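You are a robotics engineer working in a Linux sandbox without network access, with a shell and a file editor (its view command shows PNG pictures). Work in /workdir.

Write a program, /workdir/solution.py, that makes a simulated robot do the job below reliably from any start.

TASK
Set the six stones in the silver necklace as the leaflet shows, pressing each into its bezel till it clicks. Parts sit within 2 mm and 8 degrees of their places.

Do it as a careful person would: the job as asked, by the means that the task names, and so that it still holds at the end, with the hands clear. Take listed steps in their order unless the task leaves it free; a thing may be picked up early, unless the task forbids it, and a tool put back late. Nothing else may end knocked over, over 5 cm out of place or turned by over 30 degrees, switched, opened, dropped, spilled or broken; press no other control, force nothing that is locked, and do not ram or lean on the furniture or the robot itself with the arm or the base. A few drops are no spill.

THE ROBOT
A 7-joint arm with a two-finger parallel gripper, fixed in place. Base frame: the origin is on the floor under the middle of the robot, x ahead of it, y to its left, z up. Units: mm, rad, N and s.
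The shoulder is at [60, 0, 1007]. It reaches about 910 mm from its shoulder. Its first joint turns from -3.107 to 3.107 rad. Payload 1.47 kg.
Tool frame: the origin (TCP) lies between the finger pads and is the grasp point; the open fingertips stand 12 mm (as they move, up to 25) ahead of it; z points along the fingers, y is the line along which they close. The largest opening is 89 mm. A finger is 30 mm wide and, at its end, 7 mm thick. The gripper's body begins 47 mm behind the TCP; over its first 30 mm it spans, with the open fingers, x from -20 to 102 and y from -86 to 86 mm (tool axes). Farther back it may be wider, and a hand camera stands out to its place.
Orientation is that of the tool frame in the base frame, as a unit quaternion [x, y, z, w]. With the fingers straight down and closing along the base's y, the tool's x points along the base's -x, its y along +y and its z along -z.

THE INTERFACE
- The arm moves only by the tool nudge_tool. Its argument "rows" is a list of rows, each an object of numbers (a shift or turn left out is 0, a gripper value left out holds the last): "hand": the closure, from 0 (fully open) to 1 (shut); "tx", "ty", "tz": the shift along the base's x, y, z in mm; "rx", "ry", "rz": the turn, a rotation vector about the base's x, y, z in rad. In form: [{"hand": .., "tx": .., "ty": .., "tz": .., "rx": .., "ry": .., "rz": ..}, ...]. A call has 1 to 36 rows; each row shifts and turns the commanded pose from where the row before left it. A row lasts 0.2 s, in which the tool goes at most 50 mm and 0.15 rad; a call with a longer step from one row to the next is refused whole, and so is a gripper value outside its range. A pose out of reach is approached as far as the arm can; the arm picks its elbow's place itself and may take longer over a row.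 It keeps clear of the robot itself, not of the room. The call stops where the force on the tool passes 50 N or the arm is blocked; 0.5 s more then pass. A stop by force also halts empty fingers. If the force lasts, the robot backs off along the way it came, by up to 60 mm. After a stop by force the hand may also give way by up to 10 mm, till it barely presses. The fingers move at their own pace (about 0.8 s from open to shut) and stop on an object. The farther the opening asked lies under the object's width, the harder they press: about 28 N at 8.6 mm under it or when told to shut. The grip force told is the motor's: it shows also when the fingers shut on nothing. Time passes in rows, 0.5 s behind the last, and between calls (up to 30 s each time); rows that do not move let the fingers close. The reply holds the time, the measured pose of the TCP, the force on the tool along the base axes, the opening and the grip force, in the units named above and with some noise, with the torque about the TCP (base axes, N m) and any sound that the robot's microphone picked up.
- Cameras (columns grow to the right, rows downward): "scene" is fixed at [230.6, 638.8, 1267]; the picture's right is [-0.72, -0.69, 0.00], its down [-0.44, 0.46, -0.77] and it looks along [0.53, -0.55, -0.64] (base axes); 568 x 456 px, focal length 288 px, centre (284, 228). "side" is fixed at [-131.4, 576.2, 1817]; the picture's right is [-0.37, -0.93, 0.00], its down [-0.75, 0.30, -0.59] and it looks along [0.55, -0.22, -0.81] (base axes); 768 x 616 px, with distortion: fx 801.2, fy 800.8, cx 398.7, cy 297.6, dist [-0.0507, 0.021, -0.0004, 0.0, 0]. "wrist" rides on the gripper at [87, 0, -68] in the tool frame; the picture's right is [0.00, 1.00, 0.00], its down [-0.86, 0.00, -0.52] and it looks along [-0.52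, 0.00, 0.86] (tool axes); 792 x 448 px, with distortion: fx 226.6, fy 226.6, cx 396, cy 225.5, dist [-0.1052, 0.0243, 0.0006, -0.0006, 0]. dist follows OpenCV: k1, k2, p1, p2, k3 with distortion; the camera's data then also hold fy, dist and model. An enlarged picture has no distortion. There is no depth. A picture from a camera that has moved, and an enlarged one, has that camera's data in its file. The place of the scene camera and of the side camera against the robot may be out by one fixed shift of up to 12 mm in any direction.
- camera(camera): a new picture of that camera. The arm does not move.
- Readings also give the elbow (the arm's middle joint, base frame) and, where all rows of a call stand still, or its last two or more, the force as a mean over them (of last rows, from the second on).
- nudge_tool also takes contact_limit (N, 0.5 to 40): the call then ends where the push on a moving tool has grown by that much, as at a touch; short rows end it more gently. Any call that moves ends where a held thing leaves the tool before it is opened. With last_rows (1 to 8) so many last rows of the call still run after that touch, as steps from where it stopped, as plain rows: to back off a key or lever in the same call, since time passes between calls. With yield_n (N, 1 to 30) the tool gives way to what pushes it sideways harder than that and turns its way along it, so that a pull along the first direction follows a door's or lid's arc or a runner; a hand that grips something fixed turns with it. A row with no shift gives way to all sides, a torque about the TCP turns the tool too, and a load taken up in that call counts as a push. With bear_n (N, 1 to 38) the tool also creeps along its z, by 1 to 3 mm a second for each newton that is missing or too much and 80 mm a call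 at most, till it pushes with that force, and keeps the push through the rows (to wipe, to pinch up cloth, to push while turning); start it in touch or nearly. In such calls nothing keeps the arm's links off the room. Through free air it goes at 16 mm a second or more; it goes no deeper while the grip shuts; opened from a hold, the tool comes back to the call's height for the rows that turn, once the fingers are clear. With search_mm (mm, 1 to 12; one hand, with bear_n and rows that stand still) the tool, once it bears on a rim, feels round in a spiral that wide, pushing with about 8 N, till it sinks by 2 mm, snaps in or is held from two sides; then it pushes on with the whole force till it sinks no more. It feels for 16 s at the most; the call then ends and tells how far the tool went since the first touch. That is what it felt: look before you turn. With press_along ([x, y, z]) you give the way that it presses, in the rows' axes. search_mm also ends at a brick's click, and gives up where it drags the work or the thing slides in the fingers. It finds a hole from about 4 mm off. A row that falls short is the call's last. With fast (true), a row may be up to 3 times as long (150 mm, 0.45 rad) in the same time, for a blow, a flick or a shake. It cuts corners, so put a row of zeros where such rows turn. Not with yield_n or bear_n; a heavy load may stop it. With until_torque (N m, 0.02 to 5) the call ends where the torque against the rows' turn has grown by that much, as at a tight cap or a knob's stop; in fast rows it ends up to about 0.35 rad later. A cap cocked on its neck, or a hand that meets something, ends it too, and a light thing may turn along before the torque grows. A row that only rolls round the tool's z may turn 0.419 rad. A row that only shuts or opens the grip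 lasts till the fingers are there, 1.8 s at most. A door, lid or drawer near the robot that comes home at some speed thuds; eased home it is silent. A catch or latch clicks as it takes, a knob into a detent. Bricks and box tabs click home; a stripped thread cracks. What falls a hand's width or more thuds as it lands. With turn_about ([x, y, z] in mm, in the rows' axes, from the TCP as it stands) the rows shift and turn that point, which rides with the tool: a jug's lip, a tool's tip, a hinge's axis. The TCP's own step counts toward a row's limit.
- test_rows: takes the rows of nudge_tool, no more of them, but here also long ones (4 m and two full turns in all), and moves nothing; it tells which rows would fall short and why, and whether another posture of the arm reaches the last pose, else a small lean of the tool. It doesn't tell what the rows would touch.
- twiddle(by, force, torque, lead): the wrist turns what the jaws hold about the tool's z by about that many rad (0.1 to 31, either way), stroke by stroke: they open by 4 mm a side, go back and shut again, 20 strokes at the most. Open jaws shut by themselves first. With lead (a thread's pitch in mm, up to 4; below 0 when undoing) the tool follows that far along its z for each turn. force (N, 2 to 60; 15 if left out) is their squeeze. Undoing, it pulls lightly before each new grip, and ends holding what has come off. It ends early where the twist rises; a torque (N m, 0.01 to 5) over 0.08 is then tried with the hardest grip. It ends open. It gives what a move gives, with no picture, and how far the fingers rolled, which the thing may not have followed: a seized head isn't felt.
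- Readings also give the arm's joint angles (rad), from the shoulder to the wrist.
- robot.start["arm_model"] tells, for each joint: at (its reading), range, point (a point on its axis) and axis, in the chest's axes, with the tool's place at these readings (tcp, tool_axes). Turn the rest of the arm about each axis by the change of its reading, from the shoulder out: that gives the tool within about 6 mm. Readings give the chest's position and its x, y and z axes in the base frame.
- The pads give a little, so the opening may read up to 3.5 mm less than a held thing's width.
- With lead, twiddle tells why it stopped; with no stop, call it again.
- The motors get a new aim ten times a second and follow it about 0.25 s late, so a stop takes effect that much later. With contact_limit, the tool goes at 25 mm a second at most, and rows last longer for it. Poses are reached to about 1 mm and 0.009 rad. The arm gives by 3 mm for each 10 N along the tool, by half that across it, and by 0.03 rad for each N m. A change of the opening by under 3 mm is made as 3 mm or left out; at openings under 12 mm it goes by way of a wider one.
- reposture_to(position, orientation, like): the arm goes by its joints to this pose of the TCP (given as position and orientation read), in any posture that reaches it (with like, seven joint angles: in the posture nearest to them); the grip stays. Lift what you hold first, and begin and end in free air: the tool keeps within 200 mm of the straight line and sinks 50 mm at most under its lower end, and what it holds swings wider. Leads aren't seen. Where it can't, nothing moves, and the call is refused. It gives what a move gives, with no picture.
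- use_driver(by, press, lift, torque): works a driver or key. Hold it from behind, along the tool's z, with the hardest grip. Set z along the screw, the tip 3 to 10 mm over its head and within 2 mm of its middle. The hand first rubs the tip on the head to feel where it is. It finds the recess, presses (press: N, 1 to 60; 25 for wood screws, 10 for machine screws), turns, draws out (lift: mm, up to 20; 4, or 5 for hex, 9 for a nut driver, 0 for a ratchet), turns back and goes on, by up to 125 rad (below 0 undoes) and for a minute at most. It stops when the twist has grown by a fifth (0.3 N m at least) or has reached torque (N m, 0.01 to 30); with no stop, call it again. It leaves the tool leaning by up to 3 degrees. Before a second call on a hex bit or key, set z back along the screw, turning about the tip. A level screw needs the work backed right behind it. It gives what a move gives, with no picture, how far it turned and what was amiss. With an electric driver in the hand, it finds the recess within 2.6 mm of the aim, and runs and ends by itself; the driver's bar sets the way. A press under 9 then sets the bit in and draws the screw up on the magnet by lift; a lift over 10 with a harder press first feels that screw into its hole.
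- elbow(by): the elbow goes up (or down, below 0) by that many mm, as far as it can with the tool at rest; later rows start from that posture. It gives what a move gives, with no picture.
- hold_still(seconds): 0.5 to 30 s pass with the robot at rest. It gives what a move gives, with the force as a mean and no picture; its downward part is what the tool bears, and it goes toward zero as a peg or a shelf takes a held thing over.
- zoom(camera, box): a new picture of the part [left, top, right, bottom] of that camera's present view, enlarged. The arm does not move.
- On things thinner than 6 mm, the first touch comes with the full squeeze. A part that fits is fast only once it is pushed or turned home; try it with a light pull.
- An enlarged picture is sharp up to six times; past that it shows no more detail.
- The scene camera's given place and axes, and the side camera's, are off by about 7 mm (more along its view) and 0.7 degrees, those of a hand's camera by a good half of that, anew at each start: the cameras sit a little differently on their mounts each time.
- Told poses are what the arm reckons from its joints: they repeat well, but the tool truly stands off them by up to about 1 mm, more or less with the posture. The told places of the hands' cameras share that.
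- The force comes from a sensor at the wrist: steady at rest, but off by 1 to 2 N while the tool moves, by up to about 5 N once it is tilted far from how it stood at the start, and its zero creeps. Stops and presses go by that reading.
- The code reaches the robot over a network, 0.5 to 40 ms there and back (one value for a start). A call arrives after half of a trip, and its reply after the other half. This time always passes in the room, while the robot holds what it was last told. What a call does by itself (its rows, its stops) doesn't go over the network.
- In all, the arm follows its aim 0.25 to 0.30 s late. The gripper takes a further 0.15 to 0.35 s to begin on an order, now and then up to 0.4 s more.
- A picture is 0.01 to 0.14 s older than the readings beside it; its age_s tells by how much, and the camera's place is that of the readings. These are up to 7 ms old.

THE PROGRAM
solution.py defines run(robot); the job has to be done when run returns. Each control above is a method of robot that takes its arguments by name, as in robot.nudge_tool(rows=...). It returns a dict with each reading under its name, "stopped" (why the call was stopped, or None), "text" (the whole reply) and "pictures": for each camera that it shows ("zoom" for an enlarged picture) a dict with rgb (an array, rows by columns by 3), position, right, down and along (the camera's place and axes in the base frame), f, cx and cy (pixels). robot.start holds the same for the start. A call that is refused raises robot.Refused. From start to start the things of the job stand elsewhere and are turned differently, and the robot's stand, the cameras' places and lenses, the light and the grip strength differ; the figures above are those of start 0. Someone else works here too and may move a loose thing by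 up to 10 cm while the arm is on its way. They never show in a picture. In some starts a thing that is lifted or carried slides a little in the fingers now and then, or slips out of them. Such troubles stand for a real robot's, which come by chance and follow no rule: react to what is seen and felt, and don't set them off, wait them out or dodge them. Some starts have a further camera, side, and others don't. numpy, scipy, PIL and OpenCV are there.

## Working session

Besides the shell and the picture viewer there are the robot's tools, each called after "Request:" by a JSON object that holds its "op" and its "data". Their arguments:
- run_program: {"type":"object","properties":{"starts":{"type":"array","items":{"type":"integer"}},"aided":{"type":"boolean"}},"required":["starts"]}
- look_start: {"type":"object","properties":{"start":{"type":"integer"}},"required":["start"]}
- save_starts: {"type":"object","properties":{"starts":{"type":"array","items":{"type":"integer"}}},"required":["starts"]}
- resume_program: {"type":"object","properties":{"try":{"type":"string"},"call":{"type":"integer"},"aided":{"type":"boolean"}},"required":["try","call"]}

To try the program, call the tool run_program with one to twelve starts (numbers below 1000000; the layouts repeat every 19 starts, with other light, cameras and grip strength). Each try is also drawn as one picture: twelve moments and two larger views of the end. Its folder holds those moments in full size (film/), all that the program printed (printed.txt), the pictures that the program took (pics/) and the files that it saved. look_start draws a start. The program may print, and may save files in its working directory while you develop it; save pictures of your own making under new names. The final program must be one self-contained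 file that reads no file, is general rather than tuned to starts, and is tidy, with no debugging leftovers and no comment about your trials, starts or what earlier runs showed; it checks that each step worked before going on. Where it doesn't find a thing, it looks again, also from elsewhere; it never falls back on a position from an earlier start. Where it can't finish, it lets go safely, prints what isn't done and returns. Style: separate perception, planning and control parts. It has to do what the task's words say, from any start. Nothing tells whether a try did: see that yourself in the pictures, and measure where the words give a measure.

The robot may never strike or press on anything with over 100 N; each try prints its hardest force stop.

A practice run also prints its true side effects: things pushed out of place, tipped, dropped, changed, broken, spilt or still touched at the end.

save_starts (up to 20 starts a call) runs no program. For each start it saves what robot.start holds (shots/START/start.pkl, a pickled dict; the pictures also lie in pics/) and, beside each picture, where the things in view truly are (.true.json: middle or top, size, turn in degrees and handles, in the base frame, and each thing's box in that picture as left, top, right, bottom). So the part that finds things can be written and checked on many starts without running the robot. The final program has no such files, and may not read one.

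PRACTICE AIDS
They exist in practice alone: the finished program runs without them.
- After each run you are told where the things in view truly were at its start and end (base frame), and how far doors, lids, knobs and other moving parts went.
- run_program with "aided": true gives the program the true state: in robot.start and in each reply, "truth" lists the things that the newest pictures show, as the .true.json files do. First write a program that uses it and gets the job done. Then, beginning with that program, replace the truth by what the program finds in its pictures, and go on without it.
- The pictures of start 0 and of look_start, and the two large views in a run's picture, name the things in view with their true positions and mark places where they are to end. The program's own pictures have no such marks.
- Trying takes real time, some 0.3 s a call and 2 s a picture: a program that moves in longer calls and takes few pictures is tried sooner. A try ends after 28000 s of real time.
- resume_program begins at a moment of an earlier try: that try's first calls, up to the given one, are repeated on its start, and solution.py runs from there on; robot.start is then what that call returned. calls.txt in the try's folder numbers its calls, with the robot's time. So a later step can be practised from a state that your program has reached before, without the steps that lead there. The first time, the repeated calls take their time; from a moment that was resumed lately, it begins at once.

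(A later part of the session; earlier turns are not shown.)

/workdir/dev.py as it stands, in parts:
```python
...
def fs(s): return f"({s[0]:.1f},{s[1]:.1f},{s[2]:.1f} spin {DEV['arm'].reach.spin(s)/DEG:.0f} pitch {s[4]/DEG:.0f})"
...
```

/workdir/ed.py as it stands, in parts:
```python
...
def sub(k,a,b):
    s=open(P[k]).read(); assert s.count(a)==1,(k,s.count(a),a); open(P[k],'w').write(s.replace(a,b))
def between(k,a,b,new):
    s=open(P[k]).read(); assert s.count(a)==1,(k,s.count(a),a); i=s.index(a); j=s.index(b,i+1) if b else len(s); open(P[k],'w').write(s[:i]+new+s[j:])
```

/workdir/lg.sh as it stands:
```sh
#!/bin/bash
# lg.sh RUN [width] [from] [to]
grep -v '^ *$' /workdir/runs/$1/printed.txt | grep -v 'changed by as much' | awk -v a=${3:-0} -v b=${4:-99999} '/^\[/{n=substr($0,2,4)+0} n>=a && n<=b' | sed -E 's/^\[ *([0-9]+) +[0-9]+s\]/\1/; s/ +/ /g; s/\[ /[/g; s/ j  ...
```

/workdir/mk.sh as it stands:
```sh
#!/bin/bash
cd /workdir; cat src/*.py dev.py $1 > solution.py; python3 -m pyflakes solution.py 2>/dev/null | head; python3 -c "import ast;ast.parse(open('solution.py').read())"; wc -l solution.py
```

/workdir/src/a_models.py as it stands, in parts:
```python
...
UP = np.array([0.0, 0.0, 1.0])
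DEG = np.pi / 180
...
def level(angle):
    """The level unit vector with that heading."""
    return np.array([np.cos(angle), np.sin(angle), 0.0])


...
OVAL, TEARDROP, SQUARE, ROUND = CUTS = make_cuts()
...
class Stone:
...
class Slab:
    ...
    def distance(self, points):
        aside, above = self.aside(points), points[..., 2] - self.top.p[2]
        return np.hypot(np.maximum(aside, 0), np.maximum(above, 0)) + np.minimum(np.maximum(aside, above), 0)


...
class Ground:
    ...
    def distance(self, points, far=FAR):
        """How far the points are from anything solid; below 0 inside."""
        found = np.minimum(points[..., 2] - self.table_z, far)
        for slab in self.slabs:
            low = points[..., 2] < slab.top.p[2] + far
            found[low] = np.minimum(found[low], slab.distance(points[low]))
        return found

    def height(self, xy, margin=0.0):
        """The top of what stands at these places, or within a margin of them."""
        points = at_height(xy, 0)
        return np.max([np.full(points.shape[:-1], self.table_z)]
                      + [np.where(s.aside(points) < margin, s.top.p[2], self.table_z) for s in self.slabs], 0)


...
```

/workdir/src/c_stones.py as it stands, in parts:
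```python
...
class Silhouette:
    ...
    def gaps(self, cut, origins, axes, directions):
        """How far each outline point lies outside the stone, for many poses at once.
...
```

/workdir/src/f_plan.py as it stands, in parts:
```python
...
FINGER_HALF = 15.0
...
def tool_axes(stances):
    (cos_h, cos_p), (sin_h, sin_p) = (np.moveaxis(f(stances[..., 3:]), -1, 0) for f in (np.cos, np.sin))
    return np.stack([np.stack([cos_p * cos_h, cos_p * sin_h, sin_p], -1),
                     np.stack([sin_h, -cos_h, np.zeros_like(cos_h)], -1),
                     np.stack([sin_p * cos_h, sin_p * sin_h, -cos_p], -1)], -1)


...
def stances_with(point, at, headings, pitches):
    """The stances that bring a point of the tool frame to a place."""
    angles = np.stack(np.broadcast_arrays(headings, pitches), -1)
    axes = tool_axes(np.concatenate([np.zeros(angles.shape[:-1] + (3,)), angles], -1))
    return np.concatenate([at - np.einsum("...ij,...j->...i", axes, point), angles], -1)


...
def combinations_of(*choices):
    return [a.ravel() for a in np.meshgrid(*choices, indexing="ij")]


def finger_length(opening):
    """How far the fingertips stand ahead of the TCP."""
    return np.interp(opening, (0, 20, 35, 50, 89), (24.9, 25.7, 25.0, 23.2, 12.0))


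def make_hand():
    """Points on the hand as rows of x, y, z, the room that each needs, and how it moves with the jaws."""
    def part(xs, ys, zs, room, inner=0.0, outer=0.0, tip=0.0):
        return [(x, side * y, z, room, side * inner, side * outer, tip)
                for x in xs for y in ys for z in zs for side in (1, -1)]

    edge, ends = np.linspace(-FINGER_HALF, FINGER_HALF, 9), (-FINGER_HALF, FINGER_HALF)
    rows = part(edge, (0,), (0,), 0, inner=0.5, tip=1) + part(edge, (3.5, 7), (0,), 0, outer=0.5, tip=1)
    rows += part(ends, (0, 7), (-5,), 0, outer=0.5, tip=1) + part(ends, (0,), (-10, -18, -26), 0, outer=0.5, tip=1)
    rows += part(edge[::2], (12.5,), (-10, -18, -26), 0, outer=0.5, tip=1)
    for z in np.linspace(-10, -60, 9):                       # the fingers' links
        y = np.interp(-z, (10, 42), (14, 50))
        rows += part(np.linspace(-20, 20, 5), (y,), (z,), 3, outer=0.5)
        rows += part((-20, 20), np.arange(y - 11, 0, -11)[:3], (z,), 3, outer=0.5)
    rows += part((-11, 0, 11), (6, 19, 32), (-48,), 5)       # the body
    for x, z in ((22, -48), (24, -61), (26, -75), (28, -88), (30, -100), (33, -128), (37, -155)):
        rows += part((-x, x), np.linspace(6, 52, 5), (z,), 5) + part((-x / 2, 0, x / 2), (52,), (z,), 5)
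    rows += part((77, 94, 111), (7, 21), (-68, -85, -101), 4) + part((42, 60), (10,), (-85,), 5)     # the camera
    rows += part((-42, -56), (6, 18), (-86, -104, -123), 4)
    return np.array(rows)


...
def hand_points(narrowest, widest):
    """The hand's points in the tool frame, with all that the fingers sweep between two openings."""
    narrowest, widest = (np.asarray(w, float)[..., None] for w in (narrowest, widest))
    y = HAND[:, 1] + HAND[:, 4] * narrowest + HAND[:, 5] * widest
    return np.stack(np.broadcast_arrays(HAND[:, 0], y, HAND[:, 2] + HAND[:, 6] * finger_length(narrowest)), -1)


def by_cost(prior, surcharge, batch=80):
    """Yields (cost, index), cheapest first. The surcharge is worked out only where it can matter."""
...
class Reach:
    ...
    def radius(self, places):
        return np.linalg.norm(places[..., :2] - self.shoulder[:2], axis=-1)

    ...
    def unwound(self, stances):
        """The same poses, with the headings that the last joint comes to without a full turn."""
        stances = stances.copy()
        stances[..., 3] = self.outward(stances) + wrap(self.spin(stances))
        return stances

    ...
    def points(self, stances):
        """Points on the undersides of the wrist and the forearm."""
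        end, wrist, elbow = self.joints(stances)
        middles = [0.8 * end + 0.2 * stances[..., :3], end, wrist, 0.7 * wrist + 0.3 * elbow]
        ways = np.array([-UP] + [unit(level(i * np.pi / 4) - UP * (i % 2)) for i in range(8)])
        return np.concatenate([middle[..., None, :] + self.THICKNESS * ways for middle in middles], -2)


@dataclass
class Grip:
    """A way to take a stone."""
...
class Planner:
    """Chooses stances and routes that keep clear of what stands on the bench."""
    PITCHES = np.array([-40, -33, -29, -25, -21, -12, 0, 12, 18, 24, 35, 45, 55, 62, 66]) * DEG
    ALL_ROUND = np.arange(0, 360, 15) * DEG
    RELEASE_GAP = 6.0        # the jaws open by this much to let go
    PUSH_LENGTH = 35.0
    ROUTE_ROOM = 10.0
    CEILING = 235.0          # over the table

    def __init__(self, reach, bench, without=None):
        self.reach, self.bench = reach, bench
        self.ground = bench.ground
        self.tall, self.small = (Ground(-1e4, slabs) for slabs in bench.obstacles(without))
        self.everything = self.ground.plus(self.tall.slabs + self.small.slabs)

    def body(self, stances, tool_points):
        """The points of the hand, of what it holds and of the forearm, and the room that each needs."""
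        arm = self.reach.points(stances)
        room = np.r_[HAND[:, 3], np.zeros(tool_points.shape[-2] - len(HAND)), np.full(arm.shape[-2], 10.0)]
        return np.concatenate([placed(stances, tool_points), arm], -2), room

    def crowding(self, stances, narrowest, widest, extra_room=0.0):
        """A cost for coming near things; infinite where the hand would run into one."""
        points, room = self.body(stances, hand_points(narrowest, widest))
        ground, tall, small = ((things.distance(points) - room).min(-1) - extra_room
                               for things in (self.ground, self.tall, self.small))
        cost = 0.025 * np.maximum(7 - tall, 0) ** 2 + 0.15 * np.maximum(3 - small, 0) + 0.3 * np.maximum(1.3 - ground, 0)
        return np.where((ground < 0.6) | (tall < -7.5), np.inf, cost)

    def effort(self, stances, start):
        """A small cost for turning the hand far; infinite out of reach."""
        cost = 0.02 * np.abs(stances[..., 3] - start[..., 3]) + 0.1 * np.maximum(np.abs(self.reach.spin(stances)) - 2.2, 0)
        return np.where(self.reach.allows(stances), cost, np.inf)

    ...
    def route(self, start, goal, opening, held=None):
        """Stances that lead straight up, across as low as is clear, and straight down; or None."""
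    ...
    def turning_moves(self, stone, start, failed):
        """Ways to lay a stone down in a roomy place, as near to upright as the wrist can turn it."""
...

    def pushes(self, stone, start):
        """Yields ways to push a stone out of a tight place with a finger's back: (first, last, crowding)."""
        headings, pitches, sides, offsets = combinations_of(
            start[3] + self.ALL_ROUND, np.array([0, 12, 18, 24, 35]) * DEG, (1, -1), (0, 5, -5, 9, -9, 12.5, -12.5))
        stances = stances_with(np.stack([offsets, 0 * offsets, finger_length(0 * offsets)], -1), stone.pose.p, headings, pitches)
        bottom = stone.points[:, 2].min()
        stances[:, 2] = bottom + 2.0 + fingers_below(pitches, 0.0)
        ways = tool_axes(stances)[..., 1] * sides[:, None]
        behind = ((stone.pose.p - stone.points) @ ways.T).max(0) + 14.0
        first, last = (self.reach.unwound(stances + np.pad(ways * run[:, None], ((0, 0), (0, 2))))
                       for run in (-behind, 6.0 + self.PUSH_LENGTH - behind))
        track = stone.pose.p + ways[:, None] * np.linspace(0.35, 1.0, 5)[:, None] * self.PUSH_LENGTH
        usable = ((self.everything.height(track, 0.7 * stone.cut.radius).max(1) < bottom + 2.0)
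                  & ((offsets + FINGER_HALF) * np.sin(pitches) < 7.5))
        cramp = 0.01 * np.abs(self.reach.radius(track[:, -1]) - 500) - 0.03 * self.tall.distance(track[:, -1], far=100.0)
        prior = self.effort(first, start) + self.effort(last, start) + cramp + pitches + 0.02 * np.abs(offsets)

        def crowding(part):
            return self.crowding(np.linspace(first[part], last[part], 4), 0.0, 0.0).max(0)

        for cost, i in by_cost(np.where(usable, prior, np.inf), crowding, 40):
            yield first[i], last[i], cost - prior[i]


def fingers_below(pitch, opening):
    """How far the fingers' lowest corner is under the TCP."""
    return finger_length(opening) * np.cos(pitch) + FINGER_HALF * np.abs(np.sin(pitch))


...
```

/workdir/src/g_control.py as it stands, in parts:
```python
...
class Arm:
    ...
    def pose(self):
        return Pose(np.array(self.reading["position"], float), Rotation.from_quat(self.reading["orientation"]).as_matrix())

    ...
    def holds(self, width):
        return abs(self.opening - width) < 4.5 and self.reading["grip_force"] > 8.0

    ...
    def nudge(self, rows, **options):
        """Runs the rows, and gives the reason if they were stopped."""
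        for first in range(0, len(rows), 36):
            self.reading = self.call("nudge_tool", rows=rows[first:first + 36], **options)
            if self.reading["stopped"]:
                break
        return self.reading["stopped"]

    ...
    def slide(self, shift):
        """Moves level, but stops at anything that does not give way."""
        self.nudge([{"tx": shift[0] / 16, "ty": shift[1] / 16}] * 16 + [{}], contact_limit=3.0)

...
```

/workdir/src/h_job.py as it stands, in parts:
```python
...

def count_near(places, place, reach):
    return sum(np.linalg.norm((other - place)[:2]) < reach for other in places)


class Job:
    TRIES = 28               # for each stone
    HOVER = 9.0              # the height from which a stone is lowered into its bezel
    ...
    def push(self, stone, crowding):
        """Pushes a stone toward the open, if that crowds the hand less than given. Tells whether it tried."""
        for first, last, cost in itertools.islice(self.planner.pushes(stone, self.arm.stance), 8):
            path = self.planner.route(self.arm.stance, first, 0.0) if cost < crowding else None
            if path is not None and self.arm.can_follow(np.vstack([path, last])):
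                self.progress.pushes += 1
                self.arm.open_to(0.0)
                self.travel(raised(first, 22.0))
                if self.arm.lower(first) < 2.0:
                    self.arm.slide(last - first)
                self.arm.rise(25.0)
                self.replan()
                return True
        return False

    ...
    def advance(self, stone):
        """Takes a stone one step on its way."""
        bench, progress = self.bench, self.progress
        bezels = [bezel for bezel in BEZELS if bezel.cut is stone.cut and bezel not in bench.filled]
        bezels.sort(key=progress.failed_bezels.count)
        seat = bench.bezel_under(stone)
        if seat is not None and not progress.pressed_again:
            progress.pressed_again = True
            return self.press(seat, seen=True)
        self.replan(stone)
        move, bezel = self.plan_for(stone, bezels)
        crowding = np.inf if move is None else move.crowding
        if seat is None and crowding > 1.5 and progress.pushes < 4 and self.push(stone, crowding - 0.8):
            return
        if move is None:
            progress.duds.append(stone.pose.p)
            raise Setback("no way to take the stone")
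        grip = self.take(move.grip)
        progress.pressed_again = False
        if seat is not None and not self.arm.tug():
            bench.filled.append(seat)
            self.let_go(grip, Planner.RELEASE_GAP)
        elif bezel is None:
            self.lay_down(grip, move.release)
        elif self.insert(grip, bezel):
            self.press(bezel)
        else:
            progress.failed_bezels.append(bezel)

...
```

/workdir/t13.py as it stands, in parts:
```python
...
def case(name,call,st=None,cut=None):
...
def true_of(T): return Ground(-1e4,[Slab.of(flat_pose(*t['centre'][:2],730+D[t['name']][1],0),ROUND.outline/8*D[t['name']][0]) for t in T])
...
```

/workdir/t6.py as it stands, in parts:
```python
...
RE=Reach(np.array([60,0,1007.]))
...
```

```bash
cd /workdir && ./lg.sh 019_start6 200 300 470 | grep -v '^[0-9]* update' | head -70; cat t12.py; cat t6.py | head -40
```

```text
307 fit_stone n4 green square [636.55 -152.99 736.15] tilt 0 yaw 43.0 misfit 0.07 lead 9 | truth d=[-0.45 0.01 0.15] tilt 0 yaw 44.0 
307 setting_moves 3 costs [0.06 0.07 0.64] 
308 choose cost 0.06/0.0 grip (636.6,-153.0,759.3 spin -77 pitch 0) w 17.9/29.9 held [-0. -0. 23.11] -> (524.3,25.3,783.9 spin -23 pitch 0) tilt 0 fall -4.0 
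313 lower short -0.76 off [0.35 0.39] 
315 grasp want 17.9 got 18.0 force 23.8 
318 fit_block n1 d=[-0.82 0.04 0. ] dyaw 0.12 share 0.80 
318 hover_over inner left (523.2,25.4,783.1 spin -23 pitch 0) w 18.0 
319 lower short 0.30 off [-0.08 -0.44] 
324 lower short -0.15 off [0.64 0.19] STOP 
325 ~ nudge_tool heard snap stop 
325 bear_down 20 z 790.5 F [-7.3, 0.9, 19.4] 
327 lower short -1.45 off [-0.26 -0.41] STOP 
328 press inner left HOME=True {} ========= 
328 PRETEND NOT HOME
346 fit_stone n4 green square [523.73 25.53 761.32] tilt 13 yaw 25.3 misfit 0.19 lead 1 | truth d=[-0.27 0.53 1.32] tilt 0 yaw 115.0 
350 lower short -1.15 off [0.84 0.19] STOP 
351 bear_down 20 z 790.8 F [-7.1, 0.8, 18.2] 
352 bear_down 27 z 790.8 F [-11.9, 0.6, 28.3] 
353 bear_down 34 z 790.7 F [-13.4, -0.3, 33.9] 
355 lower short -1.45 off [0.14 -0.11] STOP 
356 press inner left HOME=True {'seen': True} ========= 
374 fit_block n4 d=[0.78 -0.98 0. ] dyaw -0.05 share 0.23 
374 fit_stone n4 green square [434.65 -269.19 738.95] tilt 87 yaw -9.4 misfit 0.16 lead 9 | truth d=[-0.35 0.81 -0.05] tilt 90 yaw 165.0 
374 FORCE PUSH from [434.65 -269.19 738.95]
379 lower short -0.52 off [0.87 -0.42] 
380 lower short -0.72 off [-0.53 -0.02] 
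381 slide [40.83 -3.77] at (453.8,-252.5,758.2 spin -63 pitch 12) F [0.8, -0.3, 0.1] 
382 push True crowding 3.00 now (453.4,-253.1,782.8 spin -63 pitch 12) 
400 fit_block n4 d=[2.46 -0.01 0. ] dyaw -0.05 share 0.27 
400 fit_block n4 d=[5.51 2.32 0. ] dyaw -0.17 share 0.27 
400 fit_stone n4 green square [466.28 -275.28 738.79] tilt 91 yaw -17.9 misfit 0.12 lead 9 | truth d=[-0.72 -0.28 -0.21] tilt 90 yaw 162.0 
400 turning_moves 3 costs [6.82 7.46 7.56] <4.2>
401 choose cost 6.82/4.8 grip (461.5,-273.9,760.2 spin 17 pitch 0) w 13.2/25.2 held [5. -0.09 21.43] -> (631.9,-174.6,760.2 spin 92 pitch 0) tilt 91 fall -5.1 
401 push False crowding 4.04 now (460.5,-200.6,857.0 spin 122 pitch 0) 
406 lower short -0.46 off [0.13 0.11] 
407 stone_is_there NO 
green square: the stone is no longer where it was
427 fit_block n4 d=[-0.08 0.39 0. ] dyaw 0.28 share 0.25 
427 fit_stone n4 green square [466.23 -274.19 739.16] tilt 85 yaw -21.9 misfit 0.13 lead 9 | truth d=[-0.77 0.81 0.16] tilt 90 yaw 162.0 
427 turning_moves 2 costs [7.46 7.46] <4.7>
428 choose cost 7.46/5.0 grip (474.1,-280.4,761.4 spin 2 pitch 0) w 15.7/27.7 held [-10. -1.12 22.23] -> (631.3,-171.4,764.0 spin -88 pitch 18) tilt 90 fall -5.5 
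428 push False crowding 4.16 now (483.5,-201.8,856.3 spin 101 pitch -0) 
433 lower short -1.52 off [0.08 -0.57] 
434 lower short 0.81 off [0.18 0.53] 
436 grasp want 15.7 got 19.2 force 27.4 
439 lower short -3.04 off [0.19 -0.17] 
from t6 import *
import re
D={'polish bottle':(16,78),'rouge stick':(11,64),'dusting brush':(13.5,86)}
ims=[]
for a in sys.argv[1:]:
    name,call,k=a.split(':'); call=int(call); r,b=bench_of(name,call); cut=[c for c in CUTS if c.name[0]==k][0]
    m=re.search(r'\[ *%d +\d+s\] fit_stone n(\d) (\w+ \w+) \[(.*?)\]'%call,open(r.d+'/printed.txt').read()); near=np.array(m[3].split(),float); n=int(m[1])
    st=fit_stone(r.views(call,'zoom',n),b.tint,cut,near,b.ground); P=Planner(RE,b,st); start=np.r_[near+UP*150,0.5,0]
    T=[t for t in r.truth(call) if t['name'] in D]
    true=Ground(-1e4,[Slab.of(flat_pose(*t['centre'][:2],730+D[t['name']][1],0),ROUND.outline/8*D[t['name']][0]) for t in T])
    ms=P.turning_moves(st,start,[])
    for m in ms[:5]:
        g=m.grip; pts,room=P.body(g.stance,hand_points(g.width,g.opening)); d=true.distance(pts); e=P.tall.distance(pts)-room
        print('%.2f/%.1f'%(m.cost,m.crowding),fs(g.stance),'true gap %.1f'%d.min(),HAND[d.argmin(),:4],'model %.1f'%e.min(),HAND[e.argmin(),:4])
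    im,g=heights_picture(P.everything,st.pose.p,70,0.3)
    for t in T: cv2.circle(im,tuple(int(v) for v in (np.array(t['centre'][:2])-g.corner)/.3),int(D[t['name']][0]/.3),(255,255,255),1)
    cv2.polylines(im,[((cv2.convexHull(st.points[:,:2].astype(np.float32))-g.corner)/.3).astype(np.int32)],True,(255,0,255)); ims.append(im[::-1])
    for v in r.views(call,'camera',n)[:2]:
        u=v.project(near).astype(int); ims.append(v.rgb[max(u[1]-70,0):u[1]+70,max(u[0]-70,0):u[0]+70])
montage(ims,3,(420,420),'v/m.png')
for a,z,k in itertools.islice(P.pushes(st,start),4):
    pts,room=P.body(np.linspace(a,z,5),hand_points(0,0)); print('push',fs(a),fs(z),round(k,2),true.distance(pts).min().round(1))
from off import *
def bench_of(name,call):
    r=Run(name); W=r.views(16,'camera',4); b=Bench(r.block,W); b.update(W,r.block.p,440)
    for c,n,rad in r.updates()[1:]:
        if c<=call:
            V=r.views(c,'camera',n); Z=r.views(c,'zoom',1)[0]
            around=Z.on_plane(np.array([Z.rgb.shape[1::-1]])/2,736.)[0] if rad<300 else at_height(b.pad.p,730)
            b.update(V,around,rad)
    return r,b
def fs(s): return f"({s[0]:.1f},{s[1]:.1f},{s[2]:.1f} spin {RE.spin(s)/DEG:.0f} pitch {s[4]/DEG:.0f})"
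RE=Reach(np.array([60,0,1007.]))
def show(ms):
    for m in ms:
        g=m.grip; up=tool_axes(m.release)[2]
        print(f"cost {m.cost:.2f} grip {fs(g.stance)} w {g.width:.1f}/{g.opening:.1f} held {g.held.pose.p} -> {fs(m.release)} tilt {angle_between(tool_axes(m.release) @ g.held.pose.R[:, 2], UP) / DEG:.0f} fall {(g.held.points @ up).min() + fingers_below(m.release[4], g.width):.1f}")
if __name__=='__main__':
  for a in sys.argv[1:]:
    name,call,k=a.split(':'); call=int(call); r,b=bench_of(name,call); cut=[c for c in CUTS if c.name[0]==k][0]
    import re
    m=re.search(r'\[ *%d +\d+s\] fit_stone n(\d) (\w+ \w+) \[(.*?)\]'%call,open(r.d+'/printed.txt').read()); near=np.array(m[3].split(),float); n=int(m[1])
    st=fit_stone(r.views(call,'zoom',n),b.tint,cut,near,b.ground)
    c=time.process_time(); P=Planner(RE,b,st); ms=P.turning_moves(st,np.r_[near+UP*150,0.5,0],[]); print(a,st.tilt/DEG,time.process_time()-c); show(ms[:3])
```

```bash
cd /workdir && grep -h ' grasp want' runs/01[4-9]_*/printed.txt | sed -E 's/.*want ([0-9.]+) got ([0-9.]+) force ([0-9.]+).*/\1 \2 \3/' | python3 -c "
import sys,numpy as np
a=np.array([l.split() for l in sys.stdin],float); d=a[:,1]-a[:,0]; print(len(d)); print(np.histogram(d,bins=np.arange(-10,8,0.5))); print(a[np.abs(d)>1.8])"; grep -h ' slide ' runs/01[89]_*/printed.txt | cut -c1-130 | head -30; ls runs | tail -20 | tr '\n' ' '
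```

```text
404
(array([  0,   0,   3,   0,   0,   1,   0,   0,   0,   0,   0,   0,   0,
         2,   0,   0,   1,   1,  24, 224, 145,   2,   0,   0,   0,   0,
         0,   1,   0,   0,   0,   0,   0,   0,   0]), array([-10. ,  -9.5,  -9. ,  -8.5,  -8. ,  -7.5,  -7. ,  -6.5,  -6. ,
        -5.5,  -5. ,  -4.5,  -4. ,  -3.5,  -3. ,  -2.5,  -2. ,  -1.5,
        -1. ,  -0.5,   0. ,   0.5,   1. ,   1.5,   2. ,   2.5,   3. ,
         3.5,   4. ,   4.5,   5. ,   5.5,   6. ,   6.5,   7. ,   7.5]))
[[20.2 11.3  0. ]
 [30.3 26.8 13.3]
 [14.9 13.  21.3]
 [30.  22.8  4.3]
 [21.3 18.  13.6]
 [22.  13.1  0.8]
 [22.1 13.2  0.1]
 [15.7 19.2 27.4]]
[  67  105s] slide [  0. -40.] at (679.2,274.4,772.9 spin 123 pitch 0) F [-0.2, 0.3, 0.0] 
[ 241  388s] slide [-34.64 -20.  ] at (555.6,360.8,777.0 spin -60 pitch 0) F [1.2, 0.8, 5.0] 
[ 339  576s] slide [-38.64  10.35] at (502.6,233.5,775.4 spin -123 pitch 0) F [0.5, -0.2, 2.9] 
[ 437  736s] slide [-34.64  20.  ] at (651.7,254.4,767.0 spin 119 pitch -0) F [-0.4, 0.8, 0.9] 
[ 504  868s] slide [-34.64  20.  ] at (442.9,326.1,764.6 spin 116 pitch 0) F [-0.2, 0.0, -0.4] 
[  67  106s] slide [-20.    34.64] at (582.8,-200.6,765.6 spin -107 pitch -0) F [0.3, 0.3, 0.2] 
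[ 190  306s] slide [-34.64  20.  ] at (572.9,-99.3,765.1 spin -122 pitch 0) F [0.3, -0.5, 0.2] 
[ 255  415s] slide [-38.64  10.35] at (649.9,-132.9,769.1 spin -35 pitch 24) F [0.4, 0.2, 0.2] 
[ 490  868s] slide [-34.64  20.  ] at (605.7,-189.6,765.4 spin 99 pitch 0) F [-0.7, -0.3, 2.5] 
[ 556  970s] slide [ 38.64 -10.35] at (489.2,-101.9,766.9 spin 120 pitch -0) F [0.5, -0.9, 3.1] 
[ 138  285s] slide [-36.18  19.28] at (733.4,281.2,761.2 spin 39 pitch 24) F [0.0, -0.2, 0.2] 
[ 328  746s] slide [-36.24 -19.18] at (668.1,325.1,755.7 spin 90 pitch 0) F [0.1, -0.2, -0.3] 
[ 422  966s] slide [-36.28  19.09] at (579.9,152.8,756.5 spin -134 pitch 0) F [-0.2, -0.2, -0.1] 
[ 487 1092s] slide [-36.73 -18.23] at (632.5,284.1,757.1 spin 90 pitch 0) F [-0.6, 0.1, -0.3] 
[ 580 1417s] slide [-36.7  -18.28] at (663.2,120.0,760.1 spin -75 pitch 18) F [0.1, -0.1, 0.1] 
[  66  126s] slide [-24.74  32.7 ] at (613.7,-248.9,756.9 spin 61 pitch 0) F [0.0, -0.2, 0.7] 
[ 131  272s] slide [-36.4   18.86] at (616.4,-124.2,755.9 spin -105 pitch -0) F [0.1, -0.3, 0.2] 
[ 224  476s] slide [-18.89  36.39] at (587.4,-156.0,756.8 spin 44 pitch 0) F [0.3, -0.1, 0.8] 
[ 381  919s] slide [40.83 -3.77] at (453.8,-252.5,758.2 spin -63 pitch 12) F [0.8, -0.3, 0.1] 
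[ 583 1519s] slide [40.97  1.61] at (457.6,-93.4,757.4 spin 106 pitch 0) F [0.3, 0.2, 0.0] 
[ 676 1785s] slide [ 37.84 -15.8 ] at (463.5,-169.8,767.4 spin -90 pitch 0) F [0.8, 0.2, 0.1] 
016_start18 016_start2 016_start3 016_start6 016_start7 016_start8 017_start1 017_start11 017_start13 017_start14 017_start15 017_start16 017_start4 017_start5 017_start7 017_start9 018_start14 018_start6 019_start1 019_start6 
```

```bash
cd /workdir && python3 - <<'E'
import pickle,numpy as np
for run,calls in (('019_start1',(138,328,422,487,580)),('019_start6',(66,131,224,381,583,676))):
    L=pickle.load(open(f'runs/{run}/calls.pkl','rb'))
    for c in calls:
        n,kw,r=L[c]; p0=np.array(L[c-1][2]['position']); p1=np.array(r['position'])
        print(run,c,(p1-p0).round(1),r['time_s']-L[c-1][2]['time_s'],(r['stopped'] or '')[:150])
print(L[381][2]['text'][:700])
E
for r in 019_start1 019_start6; do ./lg.sh $r 150 | grep -A3 'FORCE PUSH' | grep -v '^--' | grep -E 'FORCE|lower' | head -20; done
```

```text
019_start1 138 [-37.2  19.8  -0.1] 4.0 
019_start1 328 [-14.6  -6.7  -0.6] 2.199999999999932 stopped in row 8: the force on the tool changed by as much as was asked; the commanded pose now lies on the row's line, as far along as the tool got
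019_start1 422 [-7.4  3.6  0.4] 1.5 stopped in row 5: the force on the tool changed by as much as was asked; the commanded pose now lies on the row's line, as far along as the tool got
019_start1 487 [-7.5 -3.6  0.7] 1.7000000000000455 stopped in row 6: the force on the tool changed by as much as was asked; the commanded pose now lies on the row's line, as far along as the tool got
019_start1 580 [-36.8 -18.1  -0.4] 4.0 
019_start6 66 [-5.4  8.   0.7] 1.7000000000000028 stopped in row 6: the force on the tool changed by as much as was asked; the commanded pose now lies on the row's line, as far along as the tool got
019_start6 131 [-15.2   7.5  -0.5] 2.200000000000017 stopped in row 8: the force on the tool changed by as much as was asked; the commanded pose now lies on the row's line, as far along as the tool got
019_start6 224 [-19.8  36.6  -0.1] 4.0 
019_start6 381 [41.7 -2.8 -0.2] 4.0 
019_start6 583 [ 7.1  0.  -0.1] 1.3999999999999773 stopped in row 5: the force on the tool changed by as much as was asked; the commanded pose now lies on the row's line, as far along as the tool got
019_start6 676 [10.1 -4.6  0.1] 1.7000000000000455 stopped in row 6: the force on the tool changed by as much as was asked; the commanded pose now lies on the row's line, as far along as the tool got
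time_s: 618.6
position: [453.8, -252.5, 758.2]
orientation: [-0.668, 0.737, -0.068, -0.077]
wrist_force: [0.8, -0.3, 0.1]
torque: [0.04, 0.12, -0.03]
gripper_width: 0.0
grip_force: 22.8
joint angles: [0.494, 0.613, -0.951, 2.293, 0.639, 0.492, 0.75]
elbow: [250.1, 53.9, 1229.1]
joints allow a turn about the tool's z of: [2.618, -4.712]
chest position: [-0.0, -0.0, 1006.8]
chest axes: [[1.0, 0.0, 0.0], [0.0, 1.0, 0.0], [0.0, 0.0, 1.0]]
60 FORCE PUSH from [744.26 197.42 743.91]
132 FORCE PUSH from [750.6 282.94 736.15]
137 lower short 0.80 off [0.7 0.22] 
322 FORCE PUSH from [661.07 319.96 736.15]
327 lower short -0.25 off [0.07 0.43] 
416 FORCE PUSH from [565.96 160.55 736.15]
421 lower short -0.45 off [0.11 -0.19] 
481 FORCE PUSH from [620.01 277.83 736.15]
486 lower short -0.15 off [0.28 0.09] 
574 FORCE PUSH from [681.56 125.39 736.18]
579 lower short 0.50 off [0.01 0.25] 
60 FORCE PUSH from [602.92 -234.96 736.15]
65 lower short -0.35 off [-0.51 0.12] 
125 FORCE PUSH from [607.67 -119.53 736.15]
130 lower short -0.15 off [0.39 0.02] 
218 FORCE PUSH from [595.28 -171.41 736.17]
223 lower short 0.33 off [0.75 0.32] 
374 FORCE PUSH from [434.65 -269.19 738.95]
379 lower short -0.52 off [0.87 -0.42] 
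380 lower short -0.72 off [-0.53 -0.02] 
577 FORCE PUSH from [472.41 -97.53 736.15]
582 lower short 0.95 off [0.24 -0. ] 
670 FORCE PUSH from [474.2 -173.78 746.15]
675 lower short 0.75 off [-0.53 0.12] 
```

```bash
cd /workdir && cp -r src src_v3 && cat ed.py && cat exp2.py && python3 - <<'E'
from ed import *
sub('F','''        ground, tall, small = ((things.distance(points) - room).min(-1) - extra_room
                               for things in (self.ground, self.tall, self.small))
        cost = 0.025 * np.maximum(7 - tall, 0) ** 2 + 0.15 * np.maximum(3 - small, 0) + 0.3 * np.maximum(1.3 - ground, 0)
        return np.where((ground < 0.6) | (tall < -7.5), np.inf, cost)
''','''        gaps = [things.distance(points) - extra_room for things in (self.ground, self.tall, self.small)]
        ground, tall, small = ((gap - room).min(-1) for gap in gaps)
        cost = (0.025 * np.maximum(7 - tall, 0) ** 2 + 0.15 * np.maximum(3 - small, 0)
                + 0.3 * np.maximum(1.3 - ground, 0))
        return np.where((ground < 0.6) | (gaps[1].min(-1) < -self.SWELLING), np.inf, cost)
''')
sub('F','''    ROUTE_ROOM = 10.0
''','''    ROUTE_ROOM = 10.0
    SWELLING = 4.0           # by this much a carved outline may be larger than the thing
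''')
sub('F','''    for z in np.linspace(-10, -60, 9):                       # the fingers' links
''','''    rows += part(ends, (0,), (0,), 0)                        # nothing tall may stand between the jaws
    for z in np.linspace(-10, -60, 9):                       # the fingers' links
''')
sub('F','''        usable = ((self.everything.height(track, 0.7 * stone.cut.radius).max(1) < bottom + 2.0)
                  & ((offsets + FINGER_HALF) * np.sin(pitches) < 7.5))
        cramp = 0.01 * np.abs(self.reach.radius(track[:, -1]) - 500) - 0.03 * self.tall.distance(track[:, -1], far=100.0)
''','''        gain = self.tall.distance(track[:, -1], far=100.0) - self.tall.distance(stone.pose.p[None], far=100.0)
        usable = ((self.everything.height(track, 0.7 * stone.cut.radius).max(1) < bottom + 2.0)
                  & ((offsets + FINGER_HALF) * np.sin(pitches) < 7.5) & (gain > 10.0))
        cramp = 0.01 * np.abs(self.reach.radius(track[:, -1]) - 500) - 0.03 * gain
''')
sub('G','''        return abs(self.opening - width) < 4.5 and self.reading["grip_force"] > 8.0''','''        return -4.5 < self.opening - width < 2.0 and self.reading["grip_force"] > 8.0''')
sub('G','''* 16 + [{}], contact_limit=3.0)''','''* 16 + [{}], contact_limit=8.0)''')
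sub('H','''        if seat is None and crowding > 1.5 and progress.pushes < 4 and self.push(stone, crowding - 0.8):
''','''        tight = crowding > (1.5 if progress.failed_grips else 3.0)
        if tight and seat is None and progress.pushes < 4 and self.push(stone, crowding - 0.8):
''')
E
python3 t12.py 019_start6:400:g 019_start6:427:g 018_start6:378:g; python3 t13.py
```

```text
P={k:f'/workdir/src/{n}.py' for k,n in dict(A='a_models',B='b_percept',C='c_stones',D='d_survey',E='e_bench',F='f_plan',G='g_control',H='h_job').items()}; P['dev']='/workdir/dev.py'
def sub(k,a,b):
    s=open(P[k]).read(); assert s.count(a)==1,(k,s.count(a),a); open(P[k],'w').write(s.replace(a,b))
def between(k,a,b,new):
    s=open(P[k]).read(); assert s.count(a)==1,(k,s.count(a),a); i=s.index(a); j=s.index(b,i+1) if b else len(s); open(P[k],'w').write(s[:i]+new+s[j:])

_adv = Job.advance
def adv(s, stone):
    if s.progress.pushes == 0 and not getattr(s.progress, 'forced', 0):
        s.progress.forced = 1; s.replan(stone); say('FORCE PUSH from', stone.pose.p)
        if s.push(stone, 3.0): return
    return _adv(s, stone)
Job.advance = adv
_press = Job.press
def press(s, bezel, **k):
    _press(s, bezel, **k)
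    if bezel in (BEZELS[1], BEZELS[2], BEZELS[4]) and bezel in s.bench.filled and not k:
        say('PRETEND NOT HOME'); s.bench.filled.remove(bezel); s.bench.sightings.append(Sighting(bezel.cut, bezel.seat(s.bench.block).p, 1.0)); s.replan()
Job.press = press
6.71/4.7 (459.0,-273.3,760.2 spin 18 pitch 0) true gap -3.2 [-20.    16.16 -41.25   3.  ] model -6.6 [-20.    21.03 -16.25   3.  ]
7.59/5.3 (456.2,-276.1,760.3 spin 34 pitch 0) true gap -0.1 [-20.     2.09 -28.75   3.  ] model -7.6 [ 22.   17.5 -48.    5. ]
7.69/5.3 (456.2,-276.1,760.3 spin -146 pitch 0) true gap -0.1 [ 20.    -2.09 -28.75   3.  ] model -7.6 [-22.  -17.5 -48.    5. ]
8.19/5.9 (458.7,-275.0,758.2 spin 32 pitch 0) true gap 0.1 [-22.   17.5 -48.    5. ] model -8.2 [-22.   17.5 -48.    5. ]
8.20/5.8 (467.4,-276.2,760.8 spin 2 pitch -12) true gap 0.2 [-20.    21.03 -16.25   3.  ] model -8.0 [111.  21. -68.   4.]
8.29/5.9 (458.7,-275.0,758.2 spin -148 pitch 0) true gap 0.1 [ 22.  -17.5 -48.    5. ] model -8.2 [ 22.  -17.5 -48.    5. ]
8.31/6.0 (463.8,-273.8,758.1 spin 17 pitch 0) true gap -0.9 [-22.  29. -48.   5.] model -8.0 [-22.  29. -48.   5.]
4.10/2.7 (433.4,-254.3,758.7 spin 126 pitch -12) true gap 1.0 [-15.   0.   0.   0.] model -1.8 [-20.  -3. -10.   3.]
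4.23/2.7 (433.4,-254.3,758.7 spin -54 pitch 12) true gap 1.0 [15.  0.  0.  0.] model -1.8 [ 20.   3. -10.   3.]
5.00/4.3 (437.9,-254.7,758.7 spin 110 pitch -12) true gap 2.4 [-20.    35.09 -28.75   3.  ] model -5.7 [-20.    42.12 -35.     3.  ]
5.13/4.3 (437.9,-254.7,758.7 spin -70 pitch 12) true gap 2.4 [ 20.   -35.09 -28.75   3.  ] model -5.7 [ 20.   -42.12 -35.     3.  ]
6.22/4.8 (437.4,-256.7,761.8 spin 111 pitch 0) true gap 1.6 [-20.    35.09 -28.75   3.  ] model -6.9 [-20.    49.16 -41.25   3.  ]
0.670682488
0.223018744
```

```bash
cd /workdir && cat > t14.py <<'E'
from t13 import *
for b,st,T in (case('018_start6',378,cut=SQUARE),case('016_start1',129),case('019_start6',400,cut=SQUARE)):
    P=Planner(RE,b,st); true=true_of(T); start=np.r_[st.pose.p+UP*150,0.5,0]
    ways=np.array([level(a) for a in np.arange(0,360,30)*DEG])
    print(P.tall.distance(st.pose.p[None],far=100.), P.tall.distance(st.pose.p+35*ways,far=100.).round(0), true.distance(st.pose.p+35*ways,far=100.).round(0))
    for a,z,k in itertools.islice(P.pushes(st,start),3):
        pts,room=P.body(np.linspace(a,z,5),hand_points(0,0)); print('push',fs(a),fs(z),round(k,2),true.distance(pts).min().round(1))
E
python3 t14.py
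```

```text
[7.48] [16. 33. 42. 40. 33. 24. 11. -3. -8.  2. 15. 10.] [19. 36. 39. 32. 30. 26. 14.  0. -7.  3. 17. 14.]
[42.85] [26. 42. 60. 56. 61. 46. 29. 11. 14. 26. 17. 17.] [46. 46. 46. 46. 35. 30. 30. 15. 13. 28. 31. 37.]
[9.55] [ 5. 18. 31. 38. 33. 15. -2. -1. 14. 15.  0. -7.] [ 8. 23. 30. 36. 37. 21.  3.  0. 16. 19.  5. -4.]
push (453.2,-297.7,756.5 spin 36 pitch 0) (454.2,-256.7,756.5 spin 32 pitch 0) 5.97 -3.5
push (453.2,-297.7,756.5 spin -144 pitch 0) (454.2,-256.7,756.5 spin -148 pitch 0) 5.97 -3.5
```

```bash
cd /workdir && python3 - <<'E'
from ed import *
between('F','    def pushes(self, stone, start):','def fingers_below','''    def pushes(self, stone, start, most):
        """Yields the first and last stances for pushing a stone with a finger's back to where it can be taken.

        Neither the push nor the grip after it is more crowded than `most`.
        """
        headings, pitches, sides, offsets, lengths = combinations_of(
            start[3] + self.ALL_ROUND, np.array([0, 12, 18, 24, 35]) * DEG, (1, -1), (0, 6, -6, 12, -12), (35, 70))
        tips = np.stack([offsets, 0 * offsets, finger_length(0 * offsets)], -1)
        stances = stances_with(tips, stone.pose.p, headings, pitches)
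        bottom = stone.points[:, 2].min()
        stances[:, 2] = bottom + 2.0 + fingers_below(pitches, 0.0)
        ways = tool_axes(stances)[..., 1] * sides[:, None]
        behind = ((stone.pose.p - stone.points) @ ways.T).max(0) + 14.0
        first, last = (self.reach.unwound(stances + np.pad(ways * run[:, None], ((0, 0), (0, 2))))
                       for run in (-behind, 6.0 + lengths - behind))
        track = stone.pose.p + (ways * lengths[:, None])[:, None] * np.linspace(0.2, 1.0, 8)[:, None]
        usable = ((self.everything.height(track, 0.7 * stone.cut.radius).max(1) < bottom + 2.0)
                  & ((offsets + FINGER_HALF) * np.sin(pitches) < 7.5))
        ends = track[:, -1]
        prior = (self.effort(first, start) + self.effort(last, start) + pitches + 0.02 * np.abs(offsets)
                 + 0.015 * lengths + 0.01 * np.abs(self.reach.radius(ends) - 500)
                 - 0.03 * self.tall.distance(ends, far=60.0))

        def crowding(part):
            return self.crowding(np.linspace(first[part], last[part], 5), 0.0, 0.0).max(0)

        tried = []
        for cost, i in by_cost(np.where(usable, prior, np.inf), crowding, 40):
            if cost - prior[i] < most and len(tried) < 6 and not count_near(tried, ends[i], 12.0):
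                tried.append(ends[i])
                moves = self.turning_moves(Stone(stone.cut, Pose(ends[i], stone.pose.R)), start, [])
                if moves and moves[0].crowding < most:
                    yield first[i], last[i]


''')
sub('F','''    PUSH_LENGTH = 35.0
''','')
sub('H','''def count_near(places, place, reach):
    return sum(np.linalg.norm((other - place)[:2]) < reach for other in places)


''','')
sub('A','''@dataclass
class Pose:''','''def count_near(places, place, reach):
    return sum(np.linalg.norm((other - place)[:2]) < reach for other in places)


@dataclass
class Pose:''')
sub('H','''        for first, last, cost in itertools.islice(self.planner.pushes(stone, self.arm.stance), 8):
            path = self.planner.route(self.arm.stance, first, 0.0) if cost < crowding else None
''','''        for first, last in self.planner.pushes(stone, self.arm.stance, crowding):
            path = self.planner.route(self.arm.stance, first, 0.0)
''')
sub('G','''        self.nudge([{"tx": shift[0] / 16, "ty": shift[1] / 16}] * 16 + [{}], contact_limit=8.0)''','''        self.nudge([{"tx": shift[0] / 30, "ty": shift[1] / 30}] * 30 + [{}], contact_limit=8.0)''')
E
cat > t14.py <<'E'
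from t13 import *
for b,st,T in (case('018_start6',378,cut=SQUARE),case('016_start1',129),case('019_start6',400,cut=SQUARE)):
    P=Planner(RE,b,st); true=true_of(T); start=np.r_[st.pose.p+UP*150,0.5,0]; c=time.process_time()
    ms=P.turning_moves(st,start,[]); k=ms[0].crowding if ms else np.inf; print('crowding',k)
    for a,z in itertools.islice(P.pushes(st,start,k-0.8),3):
        pts,room=P.body(np.linspace(a,z,5),hand_points(0,0)); print('push',fs(a),fs(z),true.distance(pts).min().round(1),round(time.process_time()-c))
    print(round(time.process_time()-c))
E
python3 t14.py
```

```text
crowding 2.69858903309279
push (410.7,-251.6,759.2 spin -56 pitch 12) (451.7,-252.5,759.2 spin -59 pitch 12) 3.3 8
8
crowding 2.8335939660665166
1
crowding 4.7372006111328115
4
```

```bash
cd /workdir && python3 - <<'E'
from ed import *
sub('H','''        tight = crowding > (1.5 if progress.failed_grips else 3.0)
        if tight and''','''        stuck = move is None or (progress.failed_grips and crowding > 1.5)
        if stuck and''')
E
head -8 exp2.py > exp3.py; cat exp3.py | tail -3; ./mk.sh exp3.py
```

```text
        if s.push(stone, 3.0): return
    return _adv(s, stone)
Job.advance = adv
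2000 solution.py
```

Request:
{"op": "run_program", "data": {"starts": [9,16], "aided": true}}

```text
start 9: the program ran to its end; ended at 1226 s after 976 calls; force stops 0; side effects: none; picture: runs/020_start9/film.png
truly, at the start (base frame, mm): setting block middle [373.0, 513.0, 744.0], turned -43.0 degrees; blue oval stone middle [555.0, 293.0, 736.0], turned 37.0 degrees; red teardrop stone middle [465.0, 332.0, 746.0], turned -127.0 degrees; green square stone middle [514.0, 362.0, 746.0], turned -96.0 degrees; yellow round stone middle [576.0, 427.0, 738.0], turned 149.0 degrees; green square stone middle [487.0, 241.0, 736.0], turned -43.0 degrees; yellow round stone middle [445.0, 381.0, 746.0], turned 149.0 degrees; polish bottle middle [538.0, 197.0, 769.0], turned -45.0 degrees; rouge stick middle [588.0, 247.0, 762.0], turned -45.0 degrees; stone pad middle [494.0, 368.0, 735.0], turned -40.0 degrees; dusting brush middle [637.0, 296.0, 773.0], turned -45.0 degrees; care kit tray middle [684.0, 149.0, 744.0], turned -45.0 degrees
truly, at the end (base frame, mm): setting block middle [373.0, 513.0, 744.0], turned -43.0 degrees; blue oval stone middle [357.0, 286.0, 736.0], turned -45.0 degrees; red teardrop stone middle [465.0, 332.0, 746.0], turned -127.0 degrees; green square stone middle [514.0, 362.0, 746.0], turned -96.0 degrees; yellow round stone middle [576.0, 427.0, 738.0], turned 149.0 degrees; green square stone middle [422.0, 252.0, 736.0], turned -36.0 degrees; yellow round stone middle [445.0, 381.0, 746.0], turned 149.0 degrees; stone pad middle [494.0, 368.0, 735.0], turned -40.0 degrees; polish bottle middle [538.0, 197.0, 769.0], turned -45.0 degrees; rouge stick middle [588.0, 247.0, 762.0], turned -45.0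 degrees; dusting brush middle [637.0, 296.0, 773.0], turned -45.0 degrees; care kit tray middle [684.0, 149.0, 744.0], turned -45.0 degrees; yellow duster middle [111.0, 553.0, 742.0], its own corners [[151.0, 657.0, 739.0], [179.0, 590.0, 737.0], [101.0, 444.0, 731.0], [-5.0, 531.0, 731.0]], 40% lying open

start 16: the program ran to its end; ended at 860 s after 546 calls; force stops 1, the hardest at 50 N; side effects: none; picture: runs/020_start16/film.png
truly, at the start (base frame, mm): setting block middle [466.0, -54.0, 744.0], turned -94.0 degrees; blue oval stone middle [563.0, -205.0, 741.0], turned 11.0 degrees; red teardrop stone middle [548.0, -295.0, 746.0], turned -110.0 degrees; green square stone middle [577.0, -332.0, 742.0], turned -1.0 degrees; yellow round stone middle [604.0, -192.0, 736.0], turned 87.0 degrees; green square stone middle [535.0, -249.0, 746.0], turned -169.0 degrees; yellow round stone middle [424.0, -176.0, 736.0], turned -143.0 degrees; yellow duster middle [370.0, 162.0, 742.0], its own corners [[471.0, 208.0, 739.0], [443.0, 141.0, 737.0], [286.0, 93.0, 731.0], [272.0, 229.0, 731.0]], 40% lying open; pink flannel middle [609.0, 177.0, 749.0], its own corners [[602.0, 158.0, 731.0], [640.0, 88.0, 731.0], [664.0, 130.0, 749.0], [532.0, 238.0, 731.0]], 23% lying open; folded teal t-shirt middle [469.0, 448.0, 760.0], turned -89.0 degrees; folded teal t-shirt middle [472.0, 452.0, 740.0], turned -91.0 degrees
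truly, at the end (base frame, mm): setting block middle [466.0, -54.0, 744.0], turned -94.0 degrees; blue oval stone middle [451.0, -53.0, 760.0], turned 87.0 degrees; red teardrop stone middle [414.0, -51.0, 760.0], turned -93.0 degrees; green square stone middle [461.0, -17.0, 760.0], turned -4.0 degrees; yellow round stone middle [474.0, -117.0, 760.0], turned 106.0 degrees; green square stone middle [457.0, -91.0, 760.0], turned 86.0 degrees; yellow round stone middle [482.0, 7.0, 760.0], turned -165.0 degrees; stone pad middle [457.0, -287.0, 735.0], turned -86.0 degrees; rouge stick middle [490.0, -391.0, 762.0], turned -90.0 degrees; polish bottle middle [420.0, -391.0, 769.0], turned -90.0 degrees; dusting brush middle [560.0, -391.0, 773.0], turned -90.0 degrees; yellow duster middle [370.0, 162.0, 742.0], its own corners [[471.0, 208.0, 739.0], [443.0, 141.0, 737.0], [286.0, 93.0, 731.0], [272.0, 229.0, 731.0]], 40% lying open; pink flannel middle [609.0, 177.0, 749.0], its own corners [[602.0, 158.0, 731.0], [640.0, 88.0, 731.0], [664.0, 130.0, 749.0], [532.0, 238.0, 731.0]], 23% lying open; necklace leaflet middle [823.0, -214.0, 863.0], turned -99.0 degrees; care kit tray middle [489.0, -528.0, 744.0], turned -90.0 degrees
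```

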